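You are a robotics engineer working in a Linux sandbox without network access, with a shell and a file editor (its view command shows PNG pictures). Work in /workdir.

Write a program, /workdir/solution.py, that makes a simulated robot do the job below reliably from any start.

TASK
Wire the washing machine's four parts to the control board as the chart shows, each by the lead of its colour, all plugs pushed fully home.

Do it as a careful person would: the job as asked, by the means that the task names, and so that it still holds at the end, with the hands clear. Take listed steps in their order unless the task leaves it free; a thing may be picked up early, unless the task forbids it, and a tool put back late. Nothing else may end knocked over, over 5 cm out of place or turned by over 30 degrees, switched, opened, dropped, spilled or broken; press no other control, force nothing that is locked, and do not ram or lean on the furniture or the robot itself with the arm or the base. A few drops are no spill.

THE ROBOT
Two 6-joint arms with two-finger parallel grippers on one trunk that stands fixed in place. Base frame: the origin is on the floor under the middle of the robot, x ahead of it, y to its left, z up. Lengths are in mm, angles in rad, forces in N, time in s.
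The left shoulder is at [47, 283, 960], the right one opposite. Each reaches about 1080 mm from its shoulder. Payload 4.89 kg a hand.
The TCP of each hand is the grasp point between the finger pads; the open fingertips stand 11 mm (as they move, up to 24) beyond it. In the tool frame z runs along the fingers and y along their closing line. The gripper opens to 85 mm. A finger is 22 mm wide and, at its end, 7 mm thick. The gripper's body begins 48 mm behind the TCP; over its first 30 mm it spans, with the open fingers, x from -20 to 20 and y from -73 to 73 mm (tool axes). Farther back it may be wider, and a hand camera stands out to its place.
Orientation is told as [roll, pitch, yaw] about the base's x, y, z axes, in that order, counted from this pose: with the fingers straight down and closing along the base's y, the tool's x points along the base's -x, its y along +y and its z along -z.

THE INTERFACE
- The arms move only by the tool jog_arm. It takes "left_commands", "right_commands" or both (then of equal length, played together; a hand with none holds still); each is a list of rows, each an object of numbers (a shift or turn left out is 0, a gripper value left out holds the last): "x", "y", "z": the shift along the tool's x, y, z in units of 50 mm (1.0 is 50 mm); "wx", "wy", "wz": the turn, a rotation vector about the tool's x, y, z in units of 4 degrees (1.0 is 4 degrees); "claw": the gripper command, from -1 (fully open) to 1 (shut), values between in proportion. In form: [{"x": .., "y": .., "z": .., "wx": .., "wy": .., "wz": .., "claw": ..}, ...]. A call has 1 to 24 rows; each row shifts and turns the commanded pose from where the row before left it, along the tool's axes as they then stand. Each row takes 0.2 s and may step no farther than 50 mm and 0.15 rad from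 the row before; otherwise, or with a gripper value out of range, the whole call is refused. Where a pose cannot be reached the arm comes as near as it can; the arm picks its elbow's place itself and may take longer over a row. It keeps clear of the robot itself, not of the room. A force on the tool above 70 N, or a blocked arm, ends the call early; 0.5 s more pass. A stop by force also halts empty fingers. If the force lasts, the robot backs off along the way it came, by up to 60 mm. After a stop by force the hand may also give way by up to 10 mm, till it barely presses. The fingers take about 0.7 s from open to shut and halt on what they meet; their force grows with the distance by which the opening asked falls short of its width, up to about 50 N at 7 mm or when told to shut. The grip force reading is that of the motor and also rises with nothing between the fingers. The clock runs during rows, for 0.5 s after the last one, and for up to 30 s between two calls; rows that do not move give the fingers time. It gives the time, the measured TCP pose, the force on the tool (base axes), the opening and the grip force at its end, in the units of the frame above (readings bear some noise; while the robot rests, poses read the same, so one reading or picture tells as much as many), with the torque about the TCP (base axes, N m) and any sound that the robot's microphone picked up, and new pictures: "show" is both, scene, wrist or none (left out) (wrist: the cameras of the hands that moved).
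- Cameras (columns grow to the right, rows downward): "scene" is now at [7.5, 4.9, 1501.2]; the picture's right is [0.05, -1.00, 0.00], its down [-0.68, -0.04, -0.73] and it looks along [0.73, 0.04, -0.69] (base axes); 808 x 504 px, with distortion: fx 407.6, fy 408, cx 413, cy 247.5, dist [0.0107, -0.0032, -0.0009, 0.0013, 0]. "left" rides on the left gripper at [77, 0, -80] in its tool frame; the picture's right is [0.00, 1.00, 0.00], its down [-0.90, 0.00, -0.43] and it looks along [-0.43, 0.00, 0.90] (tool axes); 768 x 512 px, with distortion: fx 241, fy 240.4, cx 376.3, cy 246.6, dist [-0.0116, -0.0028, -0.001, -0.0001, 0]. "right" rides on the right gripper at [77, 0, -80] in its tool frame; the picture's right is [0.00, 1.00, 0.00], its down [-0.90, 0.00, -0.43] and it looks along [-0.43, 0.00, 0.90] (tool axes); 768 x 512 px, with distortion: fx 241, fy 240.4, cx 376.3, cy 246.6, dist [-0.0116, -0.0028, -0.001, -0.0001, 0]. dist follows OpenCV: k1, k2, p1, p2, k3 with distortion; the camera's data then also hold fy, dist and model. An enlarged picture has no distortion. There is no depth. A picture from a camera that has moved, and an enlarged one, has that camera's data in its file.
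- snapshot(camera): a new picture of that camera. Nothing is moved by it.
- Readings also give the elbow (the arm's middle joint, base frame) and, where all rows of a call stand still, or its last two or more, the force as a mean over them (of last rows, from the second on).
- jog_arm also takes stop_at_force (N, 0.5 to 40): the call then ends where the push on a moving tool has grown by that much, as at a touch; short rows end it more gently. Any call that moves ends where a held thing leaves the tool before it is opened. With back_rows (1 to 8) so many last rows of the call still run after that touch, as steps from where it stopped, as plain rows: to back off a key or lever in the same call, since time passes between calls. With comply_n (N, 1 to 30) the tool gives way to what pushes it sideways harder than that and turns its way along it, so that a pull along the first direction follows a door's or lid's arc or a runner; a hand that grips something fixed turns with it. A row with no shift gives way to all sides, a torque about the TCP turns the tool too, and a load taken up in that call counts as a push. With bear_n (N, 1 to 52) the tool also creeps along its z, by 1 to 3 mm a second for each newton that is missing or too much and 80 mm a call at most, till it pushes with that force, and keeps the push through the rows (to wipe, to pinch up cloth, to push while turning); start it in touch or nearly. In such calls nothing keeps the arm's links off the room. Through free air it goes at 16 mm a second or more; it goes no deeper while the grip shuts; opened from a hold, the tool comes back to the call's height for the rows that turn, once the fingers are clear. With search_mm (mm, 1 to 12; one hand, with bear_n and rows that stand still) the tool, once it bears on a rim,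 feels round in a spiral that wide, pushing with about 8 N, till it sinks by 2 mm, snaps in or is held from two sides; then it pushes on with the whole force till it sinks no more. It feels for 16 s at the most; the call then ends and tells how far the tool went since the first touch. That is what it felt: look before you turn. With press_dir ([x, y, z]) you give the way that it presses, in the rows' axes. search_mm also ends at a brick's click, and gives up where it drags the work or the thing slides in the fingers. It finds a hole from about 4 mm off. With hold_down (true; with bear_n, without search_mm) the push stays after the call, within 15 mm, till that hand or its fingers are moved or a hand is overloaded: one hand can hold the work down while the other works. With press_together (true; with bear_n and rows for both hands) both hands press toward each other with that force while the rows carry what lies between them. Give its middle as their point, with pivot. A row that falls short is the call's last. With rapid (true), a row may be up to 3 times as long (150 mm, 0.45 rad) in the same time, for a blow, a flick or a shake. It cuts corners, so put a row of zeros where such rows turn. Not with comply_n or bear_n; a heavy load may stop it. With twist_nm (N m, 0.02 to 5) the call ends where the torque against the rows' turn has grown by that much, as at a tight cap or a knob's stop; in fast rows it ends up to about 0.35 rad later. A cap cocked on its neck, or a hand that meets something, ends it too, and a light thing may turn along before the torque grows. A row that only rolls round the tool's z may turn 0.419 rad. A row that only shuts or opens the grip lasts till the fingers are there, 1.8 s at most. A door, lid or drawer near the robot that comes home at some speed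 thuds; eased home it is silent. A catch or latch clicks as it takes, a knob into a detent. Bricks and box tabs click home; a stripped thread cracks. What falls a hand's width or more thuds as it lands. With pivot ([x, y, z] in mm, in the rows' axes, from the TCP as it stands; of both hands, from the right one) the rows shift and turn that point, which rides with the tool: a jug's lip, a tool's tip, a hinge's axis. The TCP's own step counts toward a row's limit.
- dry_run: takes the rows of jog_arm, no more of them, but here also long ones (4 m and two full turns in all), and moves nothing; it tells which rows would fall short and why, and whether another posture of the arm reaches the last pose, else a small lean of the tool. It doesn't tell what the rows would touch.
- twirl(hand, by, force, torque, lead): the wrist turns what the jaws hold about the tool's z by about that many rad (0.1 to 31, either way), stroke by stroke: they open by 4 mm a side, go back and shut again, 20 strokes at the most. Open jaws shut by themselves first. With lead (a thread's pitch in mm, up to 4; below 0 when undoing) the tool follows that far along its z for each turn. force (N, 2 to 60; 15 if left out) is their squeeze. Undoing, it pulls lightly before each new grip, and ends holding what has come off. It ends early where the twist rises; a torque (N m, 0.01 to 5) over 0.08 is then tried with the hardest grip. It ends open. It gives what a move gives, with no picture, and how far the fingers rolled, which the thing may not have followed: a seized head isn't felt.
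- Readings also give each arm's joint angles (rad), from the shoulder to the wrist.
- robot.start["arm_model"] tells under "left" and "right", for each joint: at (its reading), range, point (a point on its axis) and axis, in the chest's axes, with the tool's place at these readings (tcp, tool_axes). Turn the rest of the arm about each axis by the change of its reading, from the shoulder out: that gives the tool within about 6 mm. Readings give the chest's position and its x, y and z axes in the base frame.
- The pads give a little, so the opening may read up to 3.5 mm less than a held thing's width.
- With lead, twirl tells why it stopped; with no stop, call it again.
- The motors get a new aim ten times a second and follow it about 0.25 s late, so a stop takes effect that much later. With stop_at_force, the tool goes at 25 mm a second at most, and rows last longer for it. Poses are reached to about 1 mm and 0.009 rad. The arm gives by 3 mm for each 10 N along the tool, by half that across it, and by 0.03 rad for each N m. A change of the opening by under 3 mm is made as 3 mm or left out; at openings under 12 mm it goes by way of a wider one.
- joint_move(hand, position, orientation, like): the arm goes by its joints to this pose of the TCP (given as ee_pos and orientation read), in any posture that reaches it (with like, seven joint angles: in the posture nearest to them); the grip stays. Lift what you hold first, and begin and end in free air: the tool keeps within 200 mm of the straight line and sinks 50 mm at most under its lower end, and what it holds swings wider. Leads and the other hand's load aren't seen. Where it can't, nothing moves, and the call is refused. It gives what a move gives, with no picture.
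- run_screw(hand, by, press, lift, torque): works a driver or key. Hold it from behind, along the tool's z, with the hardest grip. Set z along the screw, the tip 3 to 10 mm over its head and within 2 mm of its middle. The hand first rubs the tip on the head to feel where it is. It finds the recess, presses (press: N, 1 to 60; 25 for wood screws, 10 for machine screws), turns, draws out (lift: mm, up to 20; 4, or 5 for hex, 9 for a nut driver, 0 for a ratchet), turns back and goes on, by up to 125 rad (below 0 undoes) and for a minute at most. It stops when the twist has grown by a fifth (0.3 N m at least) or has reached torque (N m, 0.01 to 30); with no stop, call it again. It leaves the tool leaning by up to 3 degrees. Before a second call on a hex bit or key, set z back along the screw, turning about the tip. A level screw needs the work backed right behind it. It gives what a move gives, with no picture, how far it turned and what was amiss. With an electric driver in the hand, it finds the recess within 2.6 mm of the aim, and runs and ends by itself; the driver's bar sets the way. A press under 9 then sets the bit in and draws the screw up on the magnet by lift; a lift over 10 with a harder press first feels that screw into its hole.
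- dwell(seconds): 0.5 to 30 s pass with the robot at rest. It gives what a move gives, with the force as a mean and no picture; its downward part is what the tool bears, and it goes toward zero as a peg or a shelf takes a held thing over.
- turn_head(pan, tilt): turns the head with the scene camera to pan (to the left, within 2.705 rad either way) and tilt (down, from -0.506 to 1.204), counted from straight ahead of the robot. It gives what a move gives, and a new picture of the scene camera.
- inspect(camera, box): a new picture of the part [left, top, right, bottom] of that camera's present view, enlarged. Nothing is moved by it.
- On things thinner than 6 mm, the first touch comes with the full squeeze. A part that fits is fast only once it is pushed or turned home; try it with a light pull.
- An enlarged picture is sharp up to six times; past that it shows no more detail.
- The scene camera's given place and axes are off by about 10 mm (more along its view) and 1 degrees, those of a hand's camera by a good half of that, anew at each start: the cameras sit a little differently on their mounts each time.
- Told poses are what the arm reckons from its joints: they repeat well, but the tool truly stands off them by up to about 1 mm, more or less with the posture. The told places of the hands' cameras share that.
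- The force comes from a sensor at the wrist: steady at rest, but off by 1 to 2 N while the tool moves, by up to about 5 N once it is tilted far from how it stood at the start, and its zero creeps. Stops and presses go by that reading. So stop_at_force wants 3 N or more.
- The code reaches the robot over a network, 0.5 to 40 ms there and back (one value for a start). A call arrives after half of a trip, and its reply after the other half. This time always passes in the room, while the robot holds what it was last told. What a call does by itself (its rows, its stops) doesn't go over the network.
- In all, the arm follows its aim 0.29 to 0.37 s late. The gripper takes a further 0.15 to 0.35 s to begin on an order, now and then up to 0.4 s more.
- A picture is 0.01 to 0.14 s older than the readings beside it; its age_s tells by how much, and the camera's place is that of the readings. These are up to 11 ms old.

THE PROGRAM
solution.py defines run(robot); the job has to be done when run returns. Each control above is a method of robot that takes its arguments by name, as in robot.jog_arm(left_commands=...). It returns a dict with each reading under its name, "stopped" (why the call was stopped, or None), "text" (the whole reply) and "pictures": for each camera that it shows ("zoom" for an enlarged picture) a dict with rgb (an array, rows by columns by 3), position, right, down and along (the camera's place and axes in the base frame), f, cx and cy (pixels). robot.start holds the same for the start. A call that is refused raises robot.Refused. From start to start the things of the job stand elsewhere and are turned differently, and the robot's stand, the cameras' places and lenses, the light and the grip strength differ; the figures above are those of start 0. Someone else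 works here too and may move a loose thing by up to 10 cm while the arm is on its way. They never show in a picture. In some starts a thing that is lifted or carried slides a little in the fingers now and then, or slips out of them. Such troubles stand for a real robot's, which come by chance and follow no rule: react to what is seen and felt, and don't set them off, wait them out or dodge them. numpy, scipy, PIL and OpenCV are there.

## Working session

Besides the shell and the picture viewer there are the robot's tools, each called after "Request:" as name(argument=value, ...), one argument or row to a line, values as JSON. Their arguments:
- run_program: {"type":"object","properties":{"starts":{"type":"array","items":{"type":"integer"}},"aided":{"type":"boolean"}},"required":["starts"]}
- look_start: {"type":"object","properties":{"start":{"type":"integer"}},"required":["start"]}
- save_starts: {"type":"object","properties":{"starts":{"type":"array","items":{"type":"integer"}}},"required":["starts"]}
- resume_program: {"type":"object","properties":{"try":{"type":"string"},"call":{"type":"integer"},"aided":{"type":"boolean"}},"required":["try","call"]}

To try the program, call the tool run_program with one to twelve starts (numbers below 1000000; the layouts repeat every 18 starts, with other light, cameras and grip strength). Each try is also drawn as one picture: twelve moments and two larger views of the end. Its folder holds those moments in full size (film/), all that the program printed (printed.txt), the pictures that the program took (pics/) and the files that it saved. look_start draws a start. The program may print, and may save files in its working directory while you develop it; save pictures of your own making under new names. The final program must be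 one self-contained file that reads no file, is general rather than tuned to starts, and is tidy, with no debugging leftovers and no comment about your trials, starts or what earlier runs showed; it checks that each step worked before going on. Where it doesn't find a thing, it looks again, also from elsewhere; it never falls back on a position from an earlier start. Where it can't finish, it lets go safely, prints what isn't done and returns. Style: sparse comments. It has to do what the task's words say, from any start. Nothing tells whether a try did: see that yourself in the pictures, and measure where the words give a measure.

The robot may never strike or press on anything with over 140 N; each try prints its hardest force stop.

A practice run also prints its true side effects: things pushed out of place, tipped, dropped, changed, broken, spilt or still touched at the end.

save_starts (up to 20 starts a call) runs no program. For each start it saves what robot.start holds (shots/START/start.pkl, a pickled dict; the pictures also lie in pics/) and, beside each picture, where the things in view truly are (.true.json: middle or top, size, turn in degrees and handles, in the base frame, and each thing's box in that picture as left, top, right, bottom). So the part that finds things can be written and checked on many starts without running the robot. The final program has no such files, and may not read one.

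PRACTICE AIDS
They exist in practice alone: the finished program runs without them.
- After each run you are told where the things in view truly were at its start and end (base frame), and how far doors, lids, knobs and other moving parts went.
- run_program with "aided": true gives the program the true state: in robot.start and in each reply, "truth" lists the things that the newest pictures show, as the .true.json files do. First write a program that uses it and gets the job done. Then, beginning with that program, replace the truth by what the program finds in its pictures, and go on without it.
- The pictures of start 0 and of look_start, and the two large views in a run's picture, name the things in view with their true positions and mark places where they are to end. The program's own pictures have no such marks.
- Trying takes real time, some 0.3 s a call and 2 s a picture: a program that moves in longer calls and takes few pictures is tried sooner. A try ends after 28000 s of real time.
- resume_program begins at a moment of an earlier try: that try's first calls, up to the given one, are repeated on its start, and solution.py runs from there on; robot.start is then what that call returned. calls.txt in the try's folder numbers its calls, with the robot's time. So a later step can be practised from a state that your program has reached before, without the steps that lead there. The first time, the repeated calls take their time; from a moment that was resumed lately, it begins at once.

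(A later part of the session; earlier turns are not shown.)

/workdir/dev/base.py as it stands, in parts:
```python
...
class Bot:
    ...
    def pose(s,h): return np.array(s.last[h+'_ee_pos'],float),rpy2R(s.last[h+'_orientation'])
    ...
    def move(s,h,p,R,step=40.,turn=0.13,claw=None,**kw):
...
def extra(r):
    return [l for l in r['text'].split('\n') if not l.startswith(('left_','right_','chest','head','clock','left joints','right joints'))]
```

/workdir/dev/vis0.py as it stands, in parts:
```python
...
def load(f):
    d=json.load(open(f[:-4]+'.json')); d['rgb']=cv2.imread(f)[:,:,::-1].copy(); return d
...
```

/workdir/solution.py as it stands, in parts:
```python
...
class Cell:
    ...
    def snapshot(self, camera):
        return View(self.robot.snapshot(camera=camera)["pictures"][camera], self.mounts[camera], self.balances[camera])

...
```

View /workdir/start0/pics/000_scene.png

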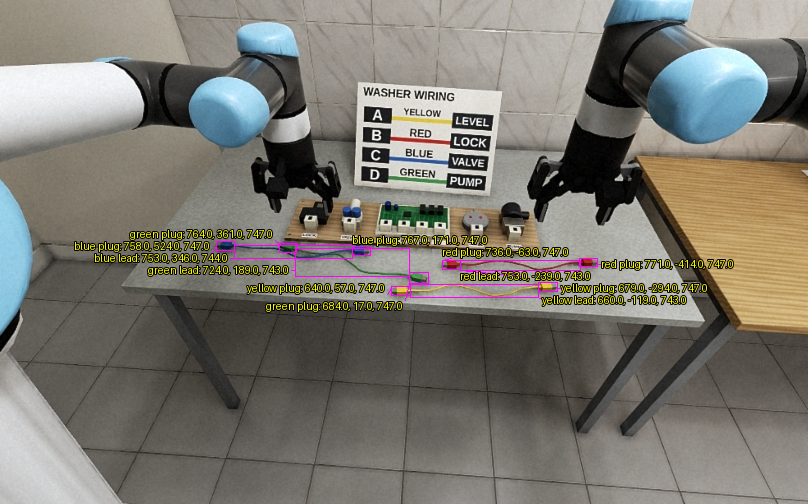

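```bash
cd /workdir && ls runs runs/009_start1 | head -80; cat runs/009_start1/printed.txt | cut -c1-260; cat dev/off.py dev/scenes.py dev/last.sh; ls shots
```

```text
runs:
002_start0
003_start0
004_start0
005_start0
006_start0
007_start0
008_start0
009_start0
009_start1
009_start2
009_start3

runs/009_start1:
calls.txt
film
film.png
pics
printed.txt
rec_043_loose.pkl
rec_051_held.pkl
rec_054_held.pkl
rec_062_gap.pkl
rec_071_loose.pkl
rec_079_held.pkl
rec_092_loose.pkl
rec_100_held.pkl
rec_113_loose.pkl
rec_121_held.pkl
rec_135_loose.pkl
rec_143_held.pkl
rec_146_held.pkl
rec_155_gap.pkl
rec_164_loose.pkl
rec_172_held.pkl
rec_176_held.pkl
rec_186_gap.pkl
rec_195_loose.pkl
rec_206_loose.pkl
rec_214_held.pkl
rec_227_loose.pkl
rec_235_held.pkl
rec_238_held.pkl
rec_249_gap.pkl
rec_258_loose.pkl
rec_266_held.pkl
rec_270_held.pkl
rec_281_gap.pkl
rec_290_loose.pkl
rec_298_held.pkl
rec_313_loose.pkl
rec_321_held.pkl
rec_324_held.pkl
rec_335_gap.pkl
rec_354_loose.pkl
rec_362_held.pkl
rec_378_loose.pkl
rec_386_held.pkl
rec_389_held.pkl
rec_400_gap.pkl
rec_411_loose.pkl
rec_419_held.pkl
rec_422_held.pkl
rec_442_loose.pkl
rec_450_held.pkl
rec_453_held.pkl
solution.py
[33 75s] survey  -> P([ 890.9 -111.1  785.9] [ 0.   0.  -0.1]) [('scene', array([0., 0., 0.]), array([0., 0., 0.])), ('right', array([  0.7,   2. , -12.5]), array([-0.1, -0.1, -0.3])), ('left', array([-1.5, -7.9, -0.3]), array([-0.2, -0.9,  0.4]))] [[  -0.    
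 [ 276.3  170.9   72.5   24.3  -24.1  -72.3 -170.6 -271.1]
 [   0.    -0.1   -0.1   -0.2   -0.1   -0.     0.2    0.3]]
[34 75s] align_scene_camera  -> [-3.3  3.2 -0.2] [-0.9 -0.8 -0.4]
chart: {'red': (3, 0), 'yellow': (2, 6), 'green': (5, 7), 'blue': (4, 1)}
[35 75s] ATTEMPT blue 4 None
[43 89s] look_closely ([715.3 -56.5 745.9], blue) -> P([716.2 -56.8 747.4] [ -0.2  -0.2 -86.1]) (0.74, 0.74) err [ 1.4 -0.8  0.5] true -176.0 90 [740.0, 755.0]
[51 106s] measure_grip  -> [-5.7  0.  22.1] 29.9 => [-5.5 -0.5 22.5] 29.9 0.84 err [ 1.2 -2.  -0.5] true -177.0 90 [785.0, 800.0]
[51 106s] pick  -> G(right lean 60 rise 2.0 w 18.0 flip False) open 18.0 F 41.1 pre (P([715.8 -57.4 747.4] [ -0.2  -0.2 -86.3]), 0.86)
[54 115s] measure_grip  -> [-5.5 -0.5 22.5] 29.9 => [-5.9 -0.6 21.7] 29.9 0.89 err [ 0.8 -0.8 -1. ] true 180.0 0 [805.0, 850.0]
[54 115s] hover  -> socket 4 off [0. 0. 0.] heading -90 spare 82
[56 119s] enter  -> depth 6.3 tip [-0.   0.7 -6.3] F [0.9 1.8 4.3]
   [58] heard: snap
[59 123s] push_home  -> True F [ 4.9  1.9 -2.3]
[62 126s] gap_under  -> 0.45 0.89
[62 126s] ATTEMPT blue 1 4
[71 141s] look_closely ([752.8 106.5 745.9], blue) -> P([752.7 106.8 747.3] [  0.3  -0.  132.5]) (0.71, 0.72) err [0.7 1.  0.3] true 43.0 90 [740.0, 755.0]
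[79 158s] measure_grip  -> [ 2.1  0.  20.6] 74.9 => [ 3.4  0.9 20.9] 74.9 0.49 err [ 0.2  1.2 -0.4] true 43.0 90 [784.0, 799.0]
[79 158s] pick  -> G(left lean 15 rise 2.0 w 18.0 flip False) open 18.0 F 40.8 pre (P([753.2 106.8 747.3] [  0.3  -0.1 132.6]), 0.80)
[83 169s] lay_down  -> P([756.1  29.2 747.4] [ 0.   0.  64.9])
[83 169s] ATTEMPT blue 1 4
[92 184s] look_closely ([730.   93.6 745.9], blue) -> P([730.4  93.7 747.5] [  0.6   0.  134.3]) (0.72, 0.73) err [0.3 0.9 0.5] true 44.0 90 [740.0, 755.0]
[100 199s] measure_grip  -> [ 2.8  0.  20.2] 74.9 => [ 2.8  0.8 20.2] 74.9 0.69 err [1.  1.  0.1] true 44.0 90 [784.0, 800.0]
[100 199s] pick  -> G(left lean 15 rise 2.0 w 18.0 flip False) open 18.0 F 41.0 pre (P([730.8  93.8 747.5] [  0.6   0.  134.4]), 0.80)
[104 211s] lay_down  -> P([726.1  29.2 747.4] [ 0.   0.  64.9])
[104 211s] ATTEMPT blue 1 4
[113 225s] look_closely ([703.7  72.6 745.9], blue) -> P([704.1  73.  747.4] [  0.2  -0.2 145.2]) (0.78, 0.79) err [0.7 0.8 0.5] true 55.0 90 [740.0, 755.0]
[121 241s] measure_grip  -> [ 2.8  0.  20.4] 74.9 => [ 2.8  0.5 20.4] 74.9 0.81 err [0.3 0.5 0.2] true 55.0 90 [785.0, 800.0]
[121 241s] pick  -> G(left lean 15 rise 2.0 w 18.0 flip False) open 18.0 F 41.0 pre (P([704.3  73.1 747.5] [  0.2  -0.2 145.3]), 0.81)
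[126 253s] lay_down  -> P([726.1  -5.8 747.4] [ 0.   0.  64.9])
[126 253s] ATTEMPT blue 1 4
[135 268s] look_closely ([680.9  58.  745.9], blue) -> P([681.6  58.4 747.5] [  0.2  -0.2 138.8]) (0.75, 0.76) err [0.4 0.4 0.5] true 49.0 90 [740.0, 755.0]
[143 282s] measure_grip  -> [-0.7  0.  23.8] 50.0 => [-0.6  0.5 24. ] 50.0 0.80 err [ 0.6  0.5 -0.2] true 49.0 90 [785.0, 800.0]
[143 282s] pick  -> G(left lean 40 rise 2.0 w 18.0 flip False) open 18.0 F 40.3 pre (P([681.8  58.4 747.5] [  0.3  -0.2 138.9]), 0.84)
[146 292s] measure_grip  -> [-0.6  0.5 24. ] 50.0 => [-0.1  1.4 24.4] 50.0 0.89 err [ 1.7  0.1 -0.5] true 0.0 0 [801.0, 846.0]
[146 292s] hover  -> socket 1 off [0. 0. 0.] heading 90 spare 83
[148 296s] enter  -> depth 6.2 tip [ 0.7 -0.  -6.2] F [-3.7  4.8  8.3]
   [151] heard: snap
[152 301s] push_home  -> True F [-2.5  7.3  4.4]
[155 305s] gap_under  -> 0.67 0.52
[155 305s] ATTEMPT yellow 2 None
[164 319s] look_closely ([ 705.9 -238.3  745.9], yellow) -> P([ 706.9 -237.4  747.6] [ -0.4   0.1 104.2]) (0.75, 0.75) err [ 1.2 -0.5  0.6] true 14.0 90 [740.0, 755.0]
[172 335s] measure_grip  -> [-6.2  0.  22.4] 30.0 => [-6.   0.7 22.6] 30.0 0.85 err [ 0.3  0.3 -0.1] true 15.0 90 [785.0, 800.0]
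[172 335s] pick  -> G(right lean 60 rise 2.0 w 18.0 flip False) open 18.0 F 41.2 pre (P([ 707.2 -237.5  747.6] [ -0.4   0.1 104.2]), 0.83)
[176 350s] measure_grip  -> [-6.   0.7 22.6] 30.0 => [-5.9 -0.2 22.8] 30.0 0.84 err [ 0.6 -1.   0.2] true 179.0 1 [803.0, 848.0]
[176 350s] hover  -> socket 2 off [0. 0. 0.] heading -90 spare 59
   [178] stopped in row 10 (right hand): the force on the tool changed by as much as was asked; the commanded pose now 
   [179] the right tool went since the first touch: [0.6, -2.2, -7.6] / stopped in row 3 (right hand): it sank and bears again, or is held from two sides; the commanded pose is now t
[179 360s] enter  -> depth 8.7 tip [-0.3 -0.6 -8.7] F [0.3 1.7 1.9]
   [182] heard: snap
[183 365s] push_home  -> True F [0.7 0.9 1.2]
[186 368s] gap_under  -> 0.11 0.83
[186 368s] ATTEMPT yellow 6 2
[195 383s] look_closely ([ 827.6 -287.9  745.9], yellow) -> P([ 824.5 -286.2  750.8] [-178.8   12.8 -114. ]) (0.49, 0.78) err [ 0.3 -0.9  0.1] true 156.0 77 [737.0, 762.0]
the yellow plug can't be reached
[197 389s] ATTEMPT yellow 6 2
[206 402s] look_closely ([ 827.6 -288.1  745.9], yellow) -> P([ 824.5 -286.2  750.9] [   1.8   12.8 -114. ]) (0.48, 0.78) err [ 0.3 -0.9  0.3] true 156.0 77 [737.0, 762.0]
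[214 419s] measure_grip  -> [-2.6  0.  27.4] 55.0 => [-2.2 -0.1 27.7] 55.0 0.84 err [ 0.1 -2.   0.8] true 156.0 77 [781.0, 806.0]
[214 419s] pick  -> G(right lean 35 rise 5.0 w 18.0 flip False) open 18.0 F 40.7 pre (P([ 824.  -286.7  750.9] [   1.8   12.8 -114. ]), 0.88)
[218 428s] lay_down  -> P([ 755.7 -215.8  747.4] [  0.    0.  -90.1])
[218 428s] ATTEMPT yellow 6 2
[227 442s] look_closely ([ 753.8 -216.2  745.9], yellow) -> P([ 754.4 -216.3  747.4] [   0.1   -0.3 -118.1]) (0.76, 0.77) err [ 1.  -0.9  0.4] true 152.0 90 [740.0, 755.0]
[235 457s] measure_grip  -> [-2.6  0.  23.9] 42.1 => [-2.5 -0.2 24. ] 42.1 0.87 err [ 0.5 -2.  -0.3] true 152.0 90 [785.0, 800.0]
[235 457s] pick  -> G(right lean 48 rise 2.0 w 18.0 flip False) open 18.0 F 40.9 pre (P([ 754.  -216.8  747.4] [   0.1   -0.3 -118.1]), 0.85)
[238 467s] measure_grip  -> [-2.5 -0.2 24. ] 42.1 => [-2.8 -0.2 23.6] 42.1 0.87 err [-0.3 -0.  -0.8] true 180.0 0 [804.0, 849.0]
[238 467s] hover  -> socket 6 off [0. 0. 0.] heading -90 spare 94
   [240] stopped in row 9 (right hand): the force on the tool changed by as much as was asked; the commanded pose now l
   [241] the right tool went since the first touch: [-0.7, -1.2, -8.8] / stopped in row 3 (right hand): it sank and bears again, or is held from two sides; the commanded pose is now t
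[241 475s] enter  -> depth 8.2 tip [-0.2  1.  -8.2] F [1.  1.1 2. ]
   [245] heard: snap
[246 481s] push_home  -> True F [0.9 1.4 1.9]
[249 483s] gap_under  -> 0.31 0.81
[249 483s] ATTEMPT red 3 None
[258 498s] look_closely ([ 805.1 -163.4  745.9], red) -> P([ 805.  -163.   747.2] [-0.3 -0.1 97.4]) (0.72, 0.72) err [0.6 0.  0.2] true 7.0 90 [740.0, 755.0]
[266 515s] measure_grip  -> [-4.6  0.  21.2] 30.5 => [-4.7  1.1 21. ] 30.5 0.90 err [ 0.6  0.6 -0.6] true 7.0 90 [785.0, 800.0]
[266 515s] pick  -> G(right lean 60 rise 2.0 w 18.0 flip False) open 18.0 F 40.8 pre (P([ 805.1 -162.6  747.2] [-0.3 -0.1 97.3]), 0.77)
[270 530s] measure_grip  -> [-4.7  1.1 21. ] 30.5 => [-4.6  2.  21.1] 30.5 0.48 err [-1.9 -0.4 -0.8] true 179.0 1 [802.0, 847.0]
[270 530s] hover  -> socket 3 off [0. 0. 0.] heading -90 spare 70
   [272] stopped in row 9 (right hand): the force on the tool changed by as much as was asked; the commanded pose now l
   [273] the right tool went since the first touch: [-2.4, -1.7, -13.1] / heard: snap / stopped in row 3 (right hand): it sank and bears again, or is held from two sides; the commanded pose is now t
[273 540s] enter  -> depth 12.6 tip [ -2.7  -0.5 -12.6] F [0.5 0.7 2. ]
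[278 546s] push_home  -> False F [-3.   0.4  3.5]
[281 549s] gap_under  -> 0.37 0.65
[281 549s] ATTEMPT red 0 3
[290 563s] look_closely ([ 833.3 -317.6  745.9], red) -> P([ 827.9 -314.8  751.5] [-179.5   17.7 -121.7]) (0.51, 0.80) err [ 0.4 -1.2  0.6] true 148.0 73 [736.0, 764.0]
[298 579s] measure_grip  -> [ 0.7  0.  24.5] 75.3 => [ 0.2 -0.2 24.4] 75.3 0.82 err [ 0.2 -1.7  0.7] true 148.0 72 [780.0, 808.0]
[298 579s] pick  -> G(right lean 15 rise 5.0 w 18.0 flip False) open 18.0 F 40.5 pre (P([ 827.6 -315.4  751.5] [-179.6   17.7 -121.7]), 0.83)
[303 596s] lay_down  -> P([726.2  99.2 747.4] [ 0.   0.  89.9])
[303 596s] ATTEMPT red 0 3
[313 612s] look_closely ([733.8  82.3 745.9], red) -> P([734.1  82.6 747.3] [ -0.4   0.3 119.4]) (0.67, 0.66) err [ 0.6  1.3 -0.7] true 29.0 89 [740.0, 755.0]
[321 625s] measure_grip  -> [ 1.4  0.  23.6] 58.0 => [ 1.2  1.3 23.5] 57.9 0.76 err [ 1.5  1.1 -0. ] true 29.0 90 [785.0, 800.0]
[321 625s] pick  -> G(left lean 32 rise 2.0 w 18.0 flip False) open 18.0 F 41.1 pre (P([734.5  82.6 747.3] [ -0.4   0.2 119.3]), 0.85)
[324 634s] measure_grip  -> [ 1.2  1.3 23.5] 57.9 => [ 2.3  1.8 24.2] 57.9 0.78 err [ 1.3 -0.1 -1. ] true 0.0 0 [801.0, 846.0]
[324 634s] hover  -> socket 0 off [0. 0. 0.] heading 90 spare 96
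   [326] stopped in row 8 (left hand): the force on the tool changed by as much as was asked; the commanded pose now li
   [327] the left tool went since the first touch: [0.3, 2.3, -9.0] / stopped in row 3 (left hand): it sank and bears again, or is held from two sides; the commanded pose is now th
[327 645s] enter  -> depth 10.8 tip [  0.9  -1.6 -10.8] F [-2.3  0.4  3. ]
[332 650s] push_home  -> False F [-2.1  0.7  3.5]
[335 653s] gap_under  -> 2.39 0.89
the red plug hasn't gone home
[337 656s] ATTEMPT red 0 3
no loose red plug is in sight
[342 662s] ATTEMPT red 0 3
no loose red plug is in sight
[346 664s] ATTEMPT green 5 None
[354 674s] look_closely ([844.8 344.4 745.9], green) -> P([844.  343.1 747.4] [-0.7 -0.2 84.8]) (0.71, 0.71) err [1.2 1.1 0.4] true -5.0 90 [740.0, 755.0]
[362 690s] measure_grip  -> [ 2.9  0.  20.3] 75.2 => [ 3.   1.5 20.4] 75.2 0.83 err [1.2 1.  0.4] true -6.0 90 [785.0, 800.0]
[362 690s] pick  -> G(left lean 15 rise 2.0 w 18.0 flip False) open 18.0 F 41.4 pre (P([844.4 342.9 747.4] [-0.7 -0.2 84.7]), 0.78)
[368 709s] lay_down  -> P([ 725.9 -110.8  747.4] [  0.    0.  -90.1])
[368 709s] ATTEMPT green 5 None
[378 725s] look_closely ([ 725.1 -112.7  745.9], green) -> P([ 726.  -113.   747.3] [  0.   -0.3 -85.6]) (0.71, 0.72) err [ 1.2 -1.   0.4] true -176.0 90 [740.0, 755.0]
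[386 740s] measure_grip  -> [-6.6  0.  20.4] 30.1 => [-6.6  0.2 20.3] 30.0 0.74 err [ 0.9 -2.4  0.3] true -177.0 90 [785.0, 800.0]
[386 740s] pick  -> G(right lean 60 rise 2.0 w 18.0 flip False) open 18.0 F 40.8 pre (P([ 725.7 -113.7  747.4] [  0.   -0.2 -85.8]), 0.82)
[389 749s] measure_grip  -> [-6.6  0.2 20.3] 30.0 => [-6.9  0.1 19.9] 30.0 0.74 err [ 0.2 -0.  -0.6] true 180.0 1 [804.0, 850.0]
[389 749s] hover  -> socket 5 off [0. 0. 0.] heading -90 spare 87
   [391] stopped in row 10 (right hand): the force on the tool changed by as much as was asked; the commanded pose now 
   [392] the right tool went since the first touch: [-1.2, 2.0, -8.4] / stopped in row 3 (right hand): it sank and bears again, or is held from two sides; the commanded pose is now t
[392 760s] enter  -> depth 7.8 tip [-0.3  0.7 -7.8] F [ 1.4 -0.1  1.9]
[397 766s] push_home  -> False F [1.2 1.  3.8]
[400 769s] gap_under  -> 4.88 0.83
the green plug hasn't gone home
[402 772s] ATTEMPT green 5 None
[411 786s] look_closely ([ 841.8 -136.2  745.9], green) -> P([ 832.  -135.9  755. ] [  60.5   17.4 -145.5]) (0.25, 0.68) err [ 0.7 -0.5  0.1] true -83.0 73 [736.0, 772.0]
[419 800s] measure_grip  -> [-1.1  0.  24.6] 58.0 => [-0.2  0.7 25.2] 58.0 0.55 err [ 0.5 -1.3  2.3] true -119.0 79 [782.0, 810.0]
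[419 800s] pick  -> G(right lean 32 rise 5.0 w 15.0 flip False) open 15.6 F 40.9 pre (P([ 831.8 -136.2  755. ] [  60.5   17.4 -145.7]), 0.81)
[422 809s] measure_grip  -> [-0.2  0.7 25.2] 58.0 => [ 1.3  0.2 26.1] 58.0 0.62 err [-0.6 -0.5  0.1] true -178.0 11 [815.0, 862.0]
[422 809s] hover  -> socket 5 off [0. 0. 0.] heading 180 spare 226
   [425] the right tool went since the first touch: [-6.4, -1.5, -8.8] / stopped in row 3 (right hand): it sank and bears again, or is held from two sides; the commanded pose is now t
[426 824s] enter (right, P([ 1.3  0.2 26.1] [-90.1 -32.   -0.1]), P([ 890.8 -183.3  785.8] [ 0.   0.  -0.1]), P([ 869.3 -183.4  812.7] [179.9  58.  179.6])) TROUBLE the plug's nose hasn't found the hole
   [429] stopped in row 9 (right hand): the force on the tool changed by as much as was asked; the commanded pose now l
[431 840s] lay_down  -> P([ 785.7 -215.9  748.9] [ 90.    0.  -90.1])
the plug's nose hasn't found the hole
[433 842s] ATTEMPT green 5 None
[442 855s] look_closely ([ 785.1 -214.7  745.9], green) -> P([ 783.5 -214.4  748.8] [  90.2   -0.2 -109.6]) (0.71, 0.71) err [ 0.5 -1.2 -0.2] true -18.0 90 [740.0, 758.0]
[450 871s] measure_grip  -> [-1.9  0.  22.2] 42.1 => [-0.3 -0.4 24. ] 42.1 0.76 err [ 0.4 -2.3 -0. ] true -1.0 90 [785.0, 803.0]
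[450 871s] pick  -> G(right lean 48 rise 2.0 w 15.0 flip False) open 15.2 F 40.7 pre (P([ 782.9 -215.   748.8] [  90.2   -0.2 -109.9]), 0.78)
[453 881s] measure_grip  -> [-0.3 -0.4 24. ] 42.1 => [-1.3  0.2 22.9] 42.1 0.65 err [ 1.9 -0.9  0.4] true 180.0 4 [814.0, 861.0]
[453 881s] hover  -> socket 5 off [0. 0. 0.] heading 180 spare 210
   [455] heard: snap / stopped in row 5 (right hand): the force on the tool changed by as much as was asked; the commanded pose now l
   [456] the right tool went since the first touch: [-9.8, 6.1, -13.7] / stopped in row 3 (right hand): it sank and bears again, or is held from two sides; the commanded pose is now t
[457 896s] enter (right, P([-1.3  0.2 22.9] [-90.3 -47.9   0.1]), P([ 890.8 -183.3  785.8] [ 0.   0.  -0.1]), P([ 874.4 -183.5  813.9] [-179.9   42.1  179.8])) TROUBLE the plug's nose hasn't found the hole
[462 913s] lay_down  -> P([ 785.7 -250.9  748.9] [ 90.    0.  -90.1])
the plug's nose hasn't found the hole
{4: 'blue', 1: 'blue', 2: 'yellow', 6: 'yellow', 3: 'red'}
import sys,pickle,glob,json,time
for f in ('a_geom','b_vision','c_arm'): exec(open(f'/workdir/src/{f}.py').read())
np.set_printoptions(precision=2,suppress=True,linewidth=160)
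sys.path.insert(0,'/workdir/dev')
from vis0 import load
M0={'left':np.r_[-0.6,5.1,2.1,np.radians([.1,.6,-.3])],'right':np.r_[-0.8,.4,6.8,np.radians([-.5,.8,.2])],'scene':np.r_[4.6,1.6,14.5,np.radians([-.6,.3,-1.3])]}
def eul(P): return f"{P.p} {Rotation.from_matrix(P.R).as_euler('xyz')/DEG}"
def box_lines(lo,hi):
    c=np.array(list(itertools.product(*zip(lo,hi))),float)
    return [(c[i],c[j]) for i in range(8) for j in range(i) if bin(i^j).count('1')==1]
def draw(view,P,img=None,col=(255,0,255),scale=1):
    if img is None: img=cv2.resize(view.rgb[:,:,::-1].copy(),None,fx=scale,fy=scale,interpolation=cv2.INTER_CUBIC)
    L=box_lines(-BODY,BODY)+box_lines([12,-6,-4],[25,6,4])+[(np.array([-12,0,0.]),np.array([-20,0,0.]))]
    for a,b in L:
        a,b=[tuple(np.rint(((view.project(P.at(q))+.5)*scale-.5)*16).astype(int).tolist()) for q in (a,b)]
        cv2.line(img,a,b,col,1,cv2.LINE_AA,4)
    return img
def draw2(view,patch,P,scale=1.5,img=None,col=(255,0,255)):
    if img is None: img=cv2.resize(view.rgb[:,:,::-1].copy(),None,fx=scale,fy=scale,interpolation=cv2.INTER_CUBIC)
    pts,nr,sh=visible_edges(patch,P.p[None],P.R[None])
    W=P.at(pts[0]); e,_,d,s=patch.misses(W[None],(nr@P.R.T))
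    for k in np.nonzero(sh[0])[0]:
        a=tuple(np.rint(((view.project(W[k])+.5)*scale-.5)*16).astype(int).tolist())
        cv2.circle(img,a,32,(255,255,0) if d[0,k]<.35 else col,-1,cv2.LINE_AA,4)
    return img
def bracket(cam,start=0):
    st=pickle.load(open(f'/workdir/shots/{start%18}/start.pkl','rb'))
    Rm=Rotation.from_euler("xyz", st[f"{cam}_orientation"]).as_matrix()
    return Pose(st[f"{cam}_ee_pos"], Rm @ tool_axes(math.pi, 0)).inverse()@View(st['pictures'][cam]).told
def gp(px,pz,th,roll=0):
    n=np.array([math.sin(th*DEG),0,math.cos(th*DEG)]); R_=np.column_stack([n,Y,np.cross(n,Y)])
    return Pose([px,0,pz],R_@plug_axes(0,0,roll*DEG))
def g(P): return f"{P.p} {math.atan2(P.R[0,0],P.R[2,0])/DEG:.1f}"
def crop(im,c0,w,h):
    c0=c0.astype(int); return np.pad(im,((h,h),(w,w),(0,0)))[c0[1]+h//2:c0[1]+h//2+h,c0[0]+w//2:c0[0]+w//2+w]
def rview(d):
    v=View.__new__(View); v.__dict__.update(d); v.told=Pose(*d['told']); v.pose=Pose(*d['pose'])
    v.rgb=cv2.imdecode(np.frombuffer(d['rgb'],np.uint8),1); return v
def rec(f):
    d=pickle.load(open(f,'rb'))
    if 'view' in d: d['view']=rview(d['view'])
    if 'views' in d: d['views']=[rview(v) for v in d['views']]
    return d
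def sheet(ims,cols,out='/workdir/v/a.png'):
    ims=list(ims)
    while len(ims)%cols: ims.append(0*ims[0])
    cv2.imwrite(out,np.vstack([np.hstack(ims[i:i+cols]) for i in range(0,len(ims),cols)]))
def label(im,t):
    im=np.ascontiguousarray(im); cv2.putText(im,t,(3,14),0,.5,(255,0,255),1); return im
# rectified overview pairs of a run
import sys,glob,json,cv2,numpy as np
sys.path.insert(0,'/workdir/dev')
from vis0 import *
run=sys.argv[1]; x0,y0=float(sys.argv[2]),float(sys.argv[3])
fs=[f for f in sorted(glob.glob(run+'/pics/*_zoom.png')) if json.load(open(f[:-4]+'.json'))['position'][2]>1400]
fs=fs[3:]
pairs=[(a,b) for a,b in zip(fs,fs[1:]) if int(b.split('/')[-1][:3])-int(a.split('/')[-1][:3])==1]
u=np.arange(190,-310,-1.6); v=np.arange(580,-580,-1.6)
P=np.stack(np.broadcast_arrays(x0+u[:,None],y0+v[None,:],747.),-1)
ims=[];last=None
for a,b in pairs:
    im=np.where(v[None,:,None]>0,View(load(b)).sample(P),View(load(a)).sample(P))[:,:,::-1].copy()
    if last is not None and (cv2.GaussianBlur(cv2.absdiff(im,last),(0,0),1.5).max(-1)>50).sum()<40: continue
    last=im.copy()
    cv2.putText(im,a.split('/')[-1][:3],(5,20),0,.6,(255,0,255),2); ims.append(im)
if len(sys.argv)>4: ims=ims[int(sys.argv[4]):]
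ims=ims[:10]
while len(ims)%2: ims.append(0*ims[0])
cv2.imwrite('/workdir/v/a.png',np.vstack([np.hstack(ims[i:i+2]) for i in range(0,len(ims),2)]))
#!/bin/bash
ls -d /workdir/runs/* | tail -1
0
1
10
11
12
13
14
15
16
17
2
3
4
5
6
7
8
9
```

```bash
cd /workdir && python3 dev/scenes.py runs/009_start1 890.9 -111.1 && cp v/a.png v/s1.png; python3 - <<'E'
import json,glob
for s in range(18):
    t=json.load(open(glob.glob(f'/workdir/shots/{s}/pics/*scene.true.json')[0]))
    t=t if isinstance(t,list) else t.get('things',t)
    if s==0:
        for x in t: print(x)
E
```

```text
{'name': 'red lead', 'centre': [753.0, -239.0, 743.0], 'corners': [[769.0, -394.0, 747.0], [769.0, -394.0, 747.0], [738.0, -83.0, 747.0], [738.0, -83.0, 747.0]], 'top_z': 748.0, 'box': [460, 260, 580, 270]}
{'name': 'red plug', 'centre': [736.0, -63.0, 747.0], 'size': [18.0, 15.0, 45.0], 'yaw': 6.0, 'tilt': 90, 'foot_top_z': [740.0, 755.0], 'box': [442, 260, 460, 269]}
{'name': 'red plug', 'centre': [771.0, -414.0, 747.0], 'size': [18.0, 15.0, 45.0], 'yaw': -174.0, 'tilt': 90, 'foot_top_z': [740.0, 755.0], 'box': [579, 258, 597, 266]}
{'name': 'blue lead', 'centre': [753.0, 346.0, 744.0], 'corners': [[766.0, 192.0, 747.0], [766.0, 192.0, 747.0], [759.0, 503.0, 747.0], [759.0, 503.0, 747.0]], 'top_z': 748.0, 'box': [234, 245, 352, 258]}
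{'name': 'blue plug', 'centre': [758.0, 524.0, 747.0], 'size': [18.0, 15.0, 45.0], 'yaw': 1.0, 'tilt': 90, 'foot_top_z': [740.0, 755.0], 'box': [216, 241, 234, 250]}
{'name': 'blue plug', 'centre': [767.0, 171.0, 747.0], 'size': [18.0, 15.0, 45.0], 'yaw': -179.0, 'tilt': 90, 'foot_top_z': [740.0, 755.0], 'box': [352, 246, 370, 255]}
{'name': 'yellow lead', 'centre': [660.0, -119.0, 743.0], 'corners': [[677.0, -274.0, 747.0], [677.0, -274.0, 747.0], [642.0, 36.0, 747.0], [642.0, 36.0, 747.0]], 'top_z': 748.0, 'box': [410, 284, 538, 297]}
{'name': 'yellow plug', 'centre': [640.0, 57.0, 747.0], 'size': [18.0, 15.0, 45.0], 'yaw': 6.0, 'tilt': 90, 'foot_top_z': [740.0, 755.0], 'box': [391, 286, 410, 295]}
{'name': 'yellow plug', 'centre': [679.0, -294.0, 747.0], 'size': [18.0, 15.0, 45.0], 'yaw': -174.0, 'tilt': 90, 'foot_top_z': [740.0, 755.0], 'box': [538, 282, 557, 291]}
{'name': 'green lead', 'centre': [724.0, 189.0, 743.0], 'corners': [[689.0, 37.0, 747.0], [760.0, 341.0, 747.0], [760.0, 341.0, 747.0], [689.0, 37.0, 747.0]], 'top_z': 748.0, 'box': [295, 248, 409, 276]}
{'name': 'green plug', 'centre': [764.0, 361.0, 747.0], 'size': [18.0, 15.0, 45.0], 'yaw': -13.0, 'tilt': 90, 'foot_top_z': [740.0, 755.0], 'box': [279, 243, 296, 252]}
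{'name': 'green plug', 'centre': [684.0, 17.0, 747.0], 'size': [18.0, 15.0, 45.0], 'yaw': 167.0, 'tilt': 90, 'foot_top_z': [740.0, 755.0], 'box': [409, 272, 428, 283]}
```

View /workdir/v/s1.png

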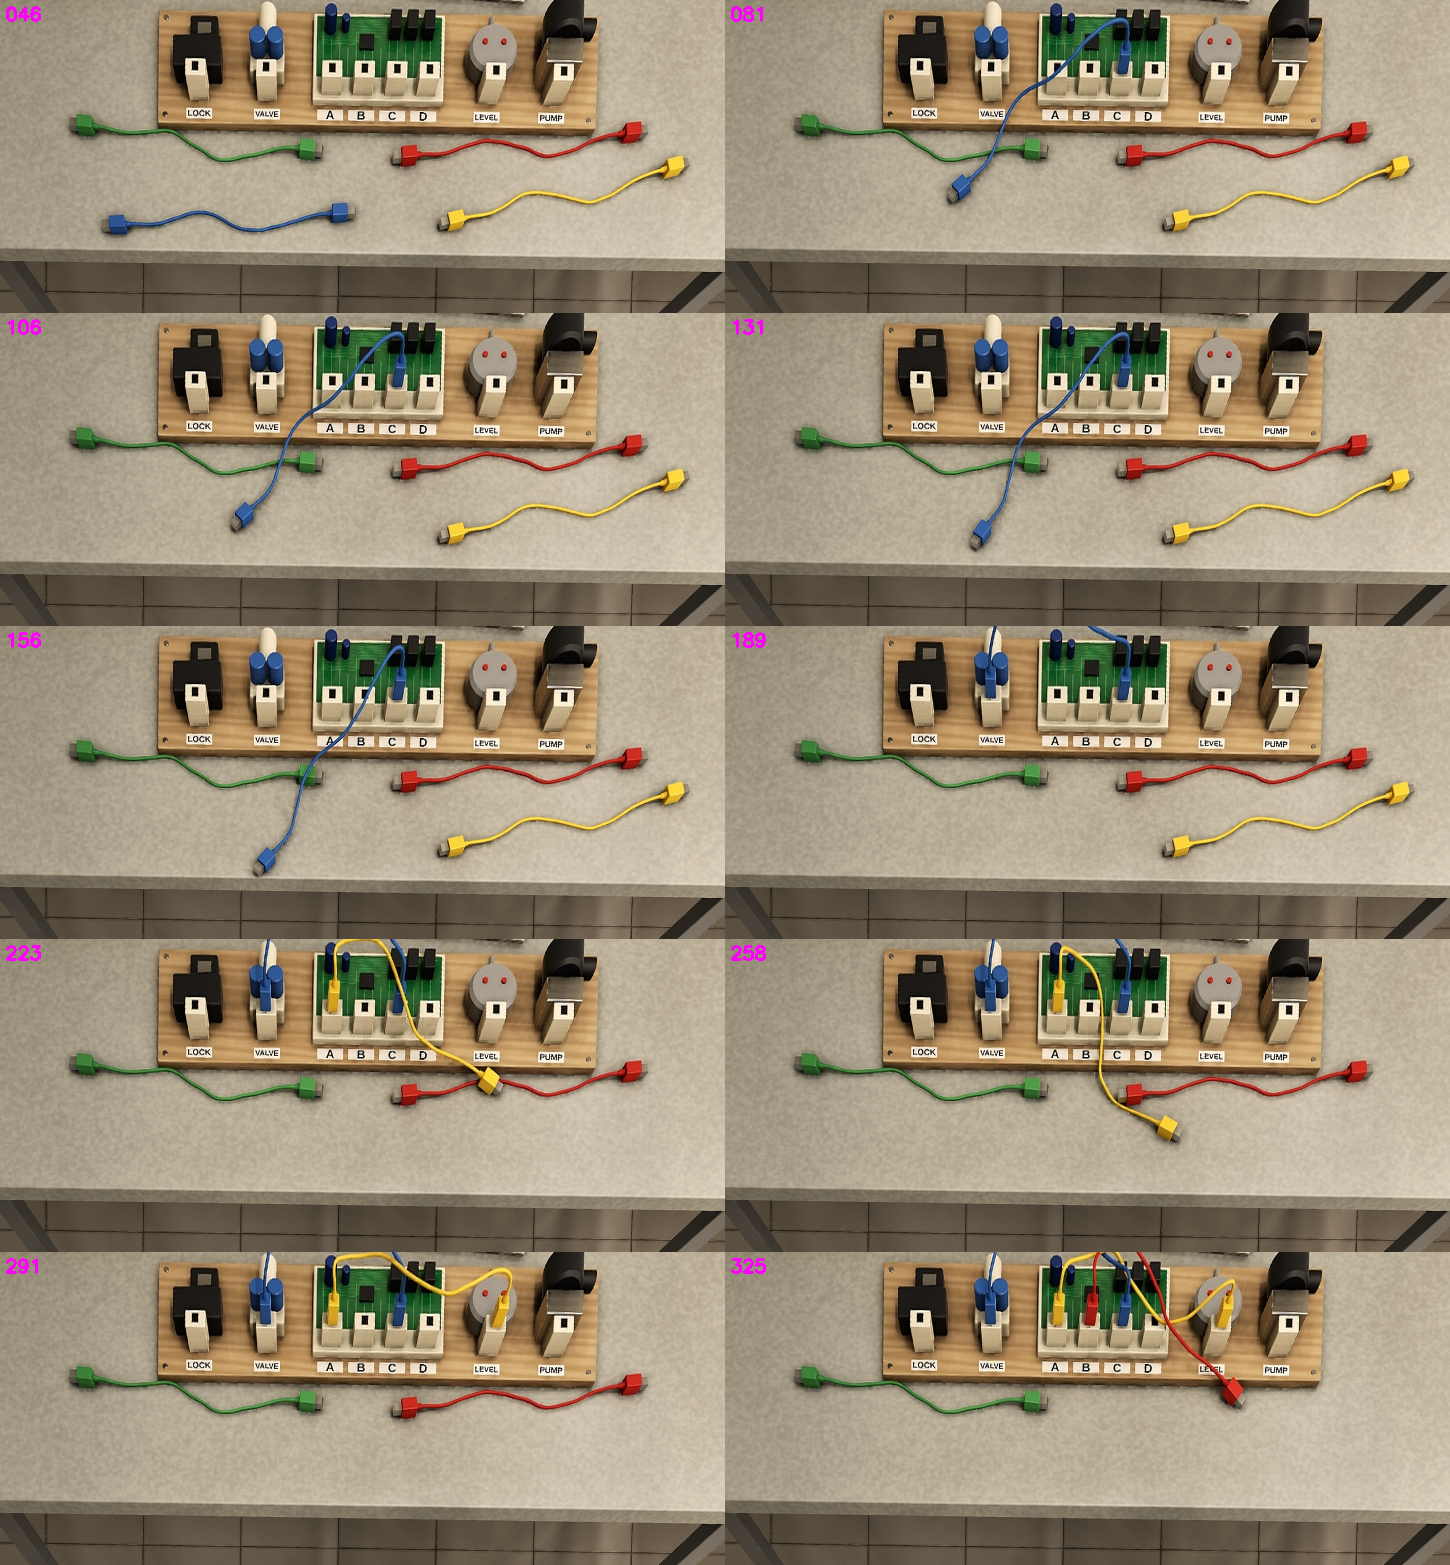

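```bash
cd /workdir && sed -n '54,60p;324,336p;388,401p' runs/009_start1/calls.txt | cut -c1-420; cat dev/base.py | head -60
```

```text
54 114.7 s inspect
55 116.6 s jog_arm
56 119.3 s jog_arm
57 120.9 s jog_arm
58 122.0 s jog_arm
59 123.0 s jog_arm
60 124.7 s jog_arm
324 634.5 s inspect
325 636.4 s jog_arm
326 638.5 s jog_arm
327 644.6 s jog_arm
328 645.8 s jog_arm
329 646.9 s jog_arm
330 647.9 s jog_arm
331 648.7 s jog_arm
332 650.0 s jog_arm
333 651.6 s jog_arm
334 653.1 s jog_arm
335 653.1 s inspect
336 654.9 s jog_arm
388 749.4 s jog_arm
389 749.4 s inspect
390 751.4 s jog_arm
391 753.9 s jog_arm
392 759.7 s jog_arm
393 761.6 s jog_arm
394 762.6 s jog_arm
395 763.6 s jog_arm
396 764.7 s jog_arm
397 766.1 s jog_arm
398 767.4 s jog_arm
399 769.0 s jog_arm
400 769.0 s inspect
401 770.6 s jog_arm
import math, pickle, time
import numpy as np, cv2
from scipy.spatial.transform import Rotation as Rot
R0=np.diag([-1.,1.,-1.])
def rpy2R(o): return Rot.from_euler('xyz',o).as_matrix()@R0
def R2rpy(R): return Rot.from_matrix(R@R0).as_euler('xyz')
def rot(axis,deg):
    a=np.array(axis,float); return Rot.from_rotvec(a/np.linalg.norm(a)*math.radians(deg)).as_matrix()
X,Y,Z=np.eye(3)
class Bot:
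    def __init__(s,robot):
        s.r=robot; s.last=robot.start; s.cmd={h:s.pose(h) for h in ('left','right')}; s.quiet=False
    def pose(s,h): return np.array(s.last[h+'_ee_pos'],float),rpy2R(s.last[h+'_orientation'])
    def rows(s,h,p,R,step=40.,turn=0.13,claw=None,frm=None):
        p0,Rs=frm or s.cmd[h]
        p=np.array(p,float)
        w=Rot.from_matrix(Rs.T@R).as_rotvec()
        n=max(1,int(math.ceil(max(np.linalg.norm(p-p0)/step,np.linalg.norm(w)/turn))))
        out=[]
        for i in range(n):
            Ri=Rs@Rot.from_rotvec(w*i/n).as_matrix()
            d=Ri.T@(p-p0)/n/50; ww=np.degrees(w/n)/4
            r=dict(x=d[0],y=d[1],z=d[2],wx=ww[0],wy=ww[1],wz=ww[2])
            r={k:float(v) for k,v in r.items()}
            if claw is not None: r['claw']=claw
            out.append(r)
        return out
    def move(s,h,p,R,step=40.,turn=0.13,claw=None,**kw):
        rows=s.rows(h,p,R,step,turn,claw)
        for i in range(0,len(rows),24):
            s.last=s.r.jog_arm(**{h+'_commands':rows[i:i+24]},**kw)
            if s.last['stopped']: break
        q,Q=s.pose(h)
        s.cmd[h]=(q,Q) if s.last['stopped'] else (np.array(p,float),R)
        if not s.quiet: print(h,'->',np.round(p,1),'err',np.round(q-p,1),np.round(np.degrees(Rot.from_matrix(Q@R.T).as_rotvec()),2),'F',s.last[h+'_wrist_force'],'t',s.last['clock'],s.last['stopped'] or '')
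        return s.last
    def claw(s,h,c,n=1,**kw):
        s.last=s.r.jog_arm(**{h+'_commands':[{'claw':c}]*n},**kw)
        print(h,'claw',c,s.last[h+'_opening'],s.last[h+'_finger_force'],s.last[h+'_wrist_force'])
        return s.last
    def zoom_at(s,cam,P,half_px,pic=None):
        pic=pic or s.r.snapshot(camera=cam)['pictures'][cam]
        d=np.array(P,float)-pic['position']
        u=pic['cx']+pic['f']*(d@pic['right'])/(d@pic['along']); v=pic['cy']+pic['f']*(d@pic['down'])/(d@pic['along'])
        H,W=pic['rgb'].shape[:2]
        hx=half_px; hy=half_px*H/W
        u=min(max(u,hx),W-hx); v=min(max(v,hy),H-hy)
        return s.r.inspect(camera=cam,box=[int(u-hx),int(v-hy),int(u+hx),int(v+hy)])

def grasp_pose(c,n,a,back=13.,clear=1.):
    n=np.array(n,float); a=math.radians(a)
    z=n*math.sin(a)-Z*math.cos(a); x=n*math.cos(a)+Z*math.sin(a)
    R=np.c_[x,np.cross(z,x),z]
    corner=np.array([c[0],c[1],740+clear])+n*(12-back)
    return corner+11*x-23.5*z,R
def extra(r):
    return [l for l in r['text'].split('\n') if not l.startswith(('left_','right_','chest','head','clock','left joints','right joints'))]
```

```bash
cd /workdir && cat dev/recs.py; python3 dev/recs.py runs/009_start1/rec_32[14]_held.pkl runs/009_start1/rec_335_gap.pkl runs/009_start1/rec_38[69]_held.pkl runs/009_start1/rec_400_gap.pkl
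```

```text
exec(open('/workdir/dev/off.py').read())
ims=[]
for f in sys.argv[1:]:
    d=rec(f)
    for v in d.get('views',[d.get('view')]): ims.append(label(cv2.resize(v.rgb[:,:,::-1],(540,360),interpolation=cv2.INTER_AREA),f[5:]))
sheet(ims,3)
```

View /workdir/v/a.png

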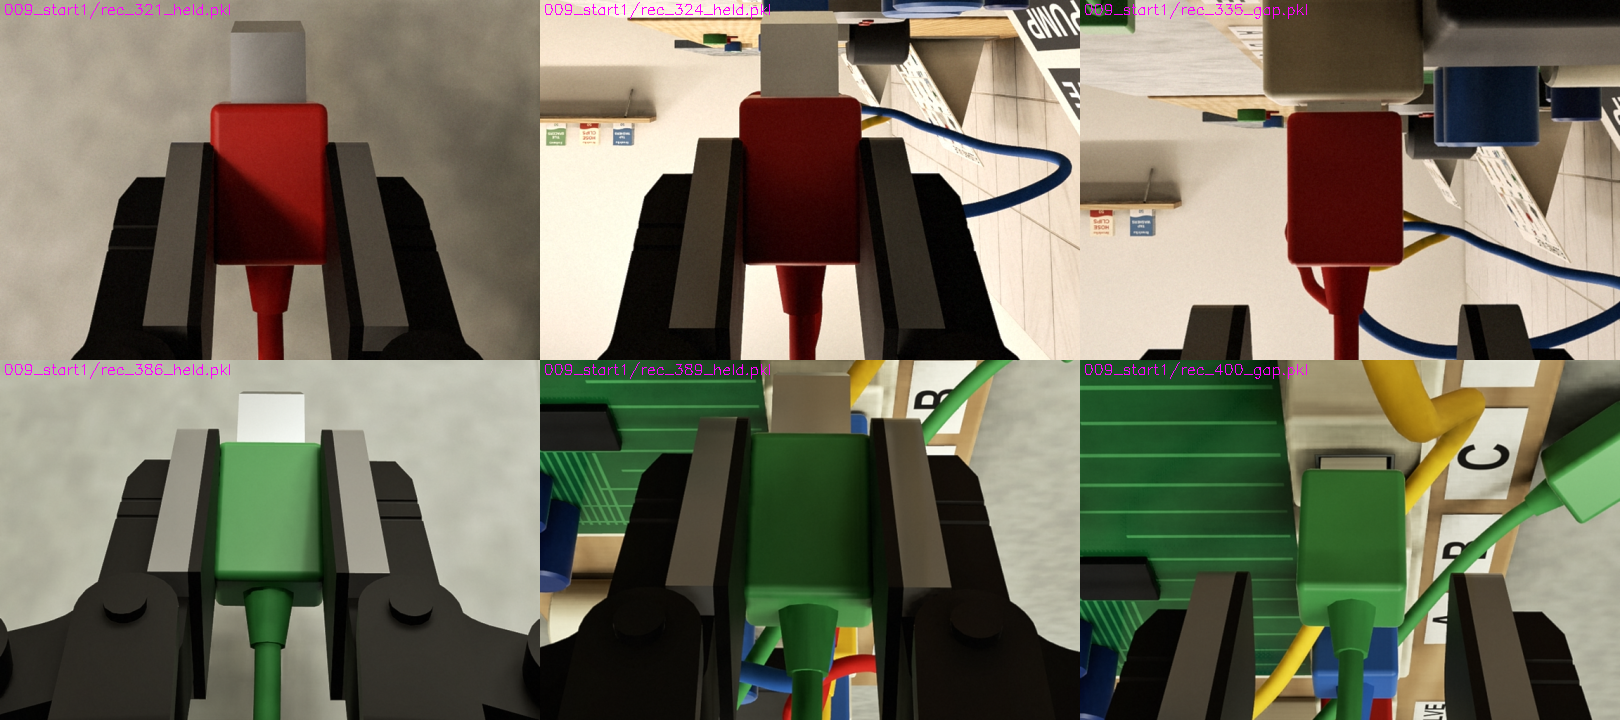

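```bash
cd /workdir && cat dev/base.py > solution.py && cat >> solution.py <<'E'

def run(robot):
    b=Bot(robot); h='right'
    np.set_printoptions(precision=2,suppress=True)
    p0,R=b.pose(h); print(p0,R, robot.start[h+'_wrist_force'])
    robot.snapshot(camera=h)
    for k in range(1,15):
        r=b.move(h,p0-Z*k*1.3,R)
        r=robot.jog_arm(right_commands=[{},{}])
        b.last=r
        print('   ',k,np.array(r[h+'_ee_pos'])-p0,r[h+'_wrist_force'],r[h+'_torque'],r[h+'_opening'],extra(r))
        if k%3==0: robot.inspect(camera=h,box=[286,140,466,260])
        if 'snap' in r['text'] or r['stopped']: break
    robot.inspect(camera='scene',box=[380,150,620,300])
E
```

```text
(no output)
```

Request:
resume_program(
  try="009_start1",
  call=392,
  aided=true,
)

```text
start 1: the program ran to its end; ended at 786 s after 34 calls; force stops 0; side effects: green washer lead a is still touched; yellow washer lead is still touched; picture: runs/010_start1/film.png
truly, at the start (base frame, mm): red lead middle [824.0, -335.0, 743.0]; red plug middle [804.0, -160.0, 747.0], turned 7.0 degrees; red plug middle [844.0, -510.0, 747.0], turned -173.0 degrees; blue lead middle [704.0, 118.0, 743.0]; blue plug middle [692.0, 293.0, 747.0], turned 4.0 degrees; blue plug middle [715.0, -59.0, 747.0], turned -176.0 degrees; yellow lead middle [749.0, -405.0, 743.0]; yellow plug middle [705.0, -234.0, 747.0], turned 14.0 degrees; yellow plug middle [793.0, -576.0, 747.0], turned -166.0 degrees; green lead middle [823.0, 169.0, 743.0]; green plug middle [843.0, 345.0, 747.0], turned -5.0 degrees; green plug middle [811.0, -6.0, 747.0], turned 175.0 degrees
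truly, at the end (base frame, mm): red lead middle [885.0, 25.0, 831.0]; red plug middle [890.0, -86.0, 796.0], turned 179.0 degrees; red plug middle [890.0, 165.0, 797.0], turned 0.0 degrees; blue lead middle [934.0, -27.0, 832.0]; blue plug middle [890.0, 60.0, 796.0], turned 0.0 degrees; blue plug middle [890.0, -134.0, 796.0], turned 180.0 degrees; yellow lead middle [897.0, -155.0, 815.0]; yellow plug middle [890.0, -39.0, 796.0], turned 180.0 degrees; yellow plug middle [890.0, -280.0, 796.0], turned 180.0 degrees; green lead middle [903.0, -136.0, 846.0]; green plug middle [890.0, -183.0, 800.0], turned -180.0 degrees; green plug middle [829.0, -137.0, 754.0], turned -83.0 degrees; wiring chart middle [1154.0, -135.0, 873.0], turned -94.0 degrees
[ 890.3 -200.   816.2] [[-0.01 -1.   -0.  ]
 [-0.85  0.01  0.53]
 [-0.53  0.01 -0.85]] [1.4, -0.1, 1.9]
right -> [ 890.3 -200.   814.9] err [-0.1 -0.1  1.2] [-0.   -0.1   0.05] F [0.1, 0.3, 4.8] t 760.6 
    1 [-0.1 -0.1 -0.1] [0.2, 0.2, 4.9] [-0.1, 0.11, 0.08] 18.0 []
right -> [ 890.3 -200.   813.6] err [-0.1 -0.1  2.5] [ 0.11 -0.1   0.05] F [-0.3, 0.4, 6.5] t 762.5 
    2 [-0.1 -0.1 -0.1] [-0.4, 0.1, 6.8] [-0.04, 0.13, 0.1] 18.0 []
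right -> [ 890.3 -200.   812.3] err [-0.1 -0.1  3.8] [ 0.17 -0.1   0.05] F [-0.7, 0.2, 8.5] t 764.4 
    3 [-0.1 -0.1 -0.1] [-0.6, 0.2, 8.5] [-0.03, 0.15, 0.05] 18.0 []
right -> [ 890.3 -200.   811. ] err [-0.1 -0.2  5.1] [ 0.17 -0.1   0.05] F [-1.1, 0.1, 10.3] t 766.2 
    4 [-0.1 -0.2 -0.1] [-1.3, 0.4, 10.3] [-0.05, 0.16, 0.1] 18.0 []
right -> [ 890.3 -200.   809.7] err [-0.1 -0.2  6.3] [ 0.34 -0.1   0.05] F [-2.4, 0.1, 14.2] t 768.1 
    5 [-0.1 -0.2 -0.2] [-2.7, -0.3, 14.4] [0.03, 0.2, 0.16] 18.0 []
right -> [ 890.3 -200.   808.4] err [-0.1 -0.3  7.6] [ 0.4  -0.1   0.17] F [-2.7, 0.0, 16.0] t 770.0 
    6 [-0.1 -0.3 -0.2] [-2.8, -0.1, 15.9] [0.08, 0.21, 0.06] 18.0 []
right -> [ 890.3 -200.   807.1] err [-0.1 -0.3  8.9] [ 0.51 -0.2   0.11] F [-3.4, 0.0, 17.8] t 771.9 
    7 [-0.1 -0.3 -0.2] [-3.6, -0.3, 17.8] [0.11, 0.22, 0.13] 18.0 []
right -> [ 890.3 -200.   805.8] err [-0.1 -0.3 10.1] [ 0.63 -0.2   0.05] F [-4.5, 0.0, 21.9] t 773.8 
    8 [-0.1 -0.4 -0.3] [-4.2, -0.1, 21.5] [0.12, 0.27, 0.14] 18.0 []
right -> [ 890.3 -200.   804.5] err [-0.1 -0.4 11.4] [ 0.74 -0.2   0.05] F [-4.9, -0.1, 23.5] t 775.6 
    9 [-0.1 -0.4 -0.4] [-4.8, -0.1, 23.3] [0.16, 0.28, 0.16] 18.0 []
right -> [ 890.3 -200.   803.2] err [-0.1 -0.4 12.6] [ 0.74 -0.2   0.05] F [-5.3, -0.1, 24.9] t 777.5 
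    10 [-0.1 -0.4 -0.4] [-5.3, -0.2, 25.1] [0.19, 0.3, 0.14] 18.0 []
right -> [ 890.3 -200.   801.9] err [-0.1 -0.4 13.9] [ 0.8  -0.2   0.16] F [-5.8, 0.0, 27.3] t 779.4 
    11 [-0.1 -0.4 -0.5] [-5.9, -0.1, 27.1] [0.2, 0.32, 0.15] 18.0 []
right -> [ 890.3 -200.   800.6] err [-0.1 -0.5 15.1] [ 0.91 -0.2   0.16] F [-7.0, -0.1, 30.9] t 781.3 
    12 [-0.1 -0.5 -0.5] [-6.6, 0.0, 30.8] [0.23, 0.39, 0.17] 18.0 []
right -> [ 890.3 -200.   799.3] err [ 0.1 -0.4 16.4] [ 0.91 -0.2   0.16] F [-7.4, 0.1, 32.9] t 783.2 
    13 [ 0.1 -0.4 -0.5] [-7.5, 0.1, 32.8] [0.25, 0.37, 0.17] 18.0 []
right -> [ 890.3 -200.   798. ] err [ 0.1 -0.4 17.7] [ 0.97 -0.2   0.16] F [-7.7, 0.1, 34.9] t 785.0 
    14 [ 0.1 -0.4 -0.6] [-7.7, 0.2, 34.6] [0.26, 0.42, 0.19] 18.0 []
```

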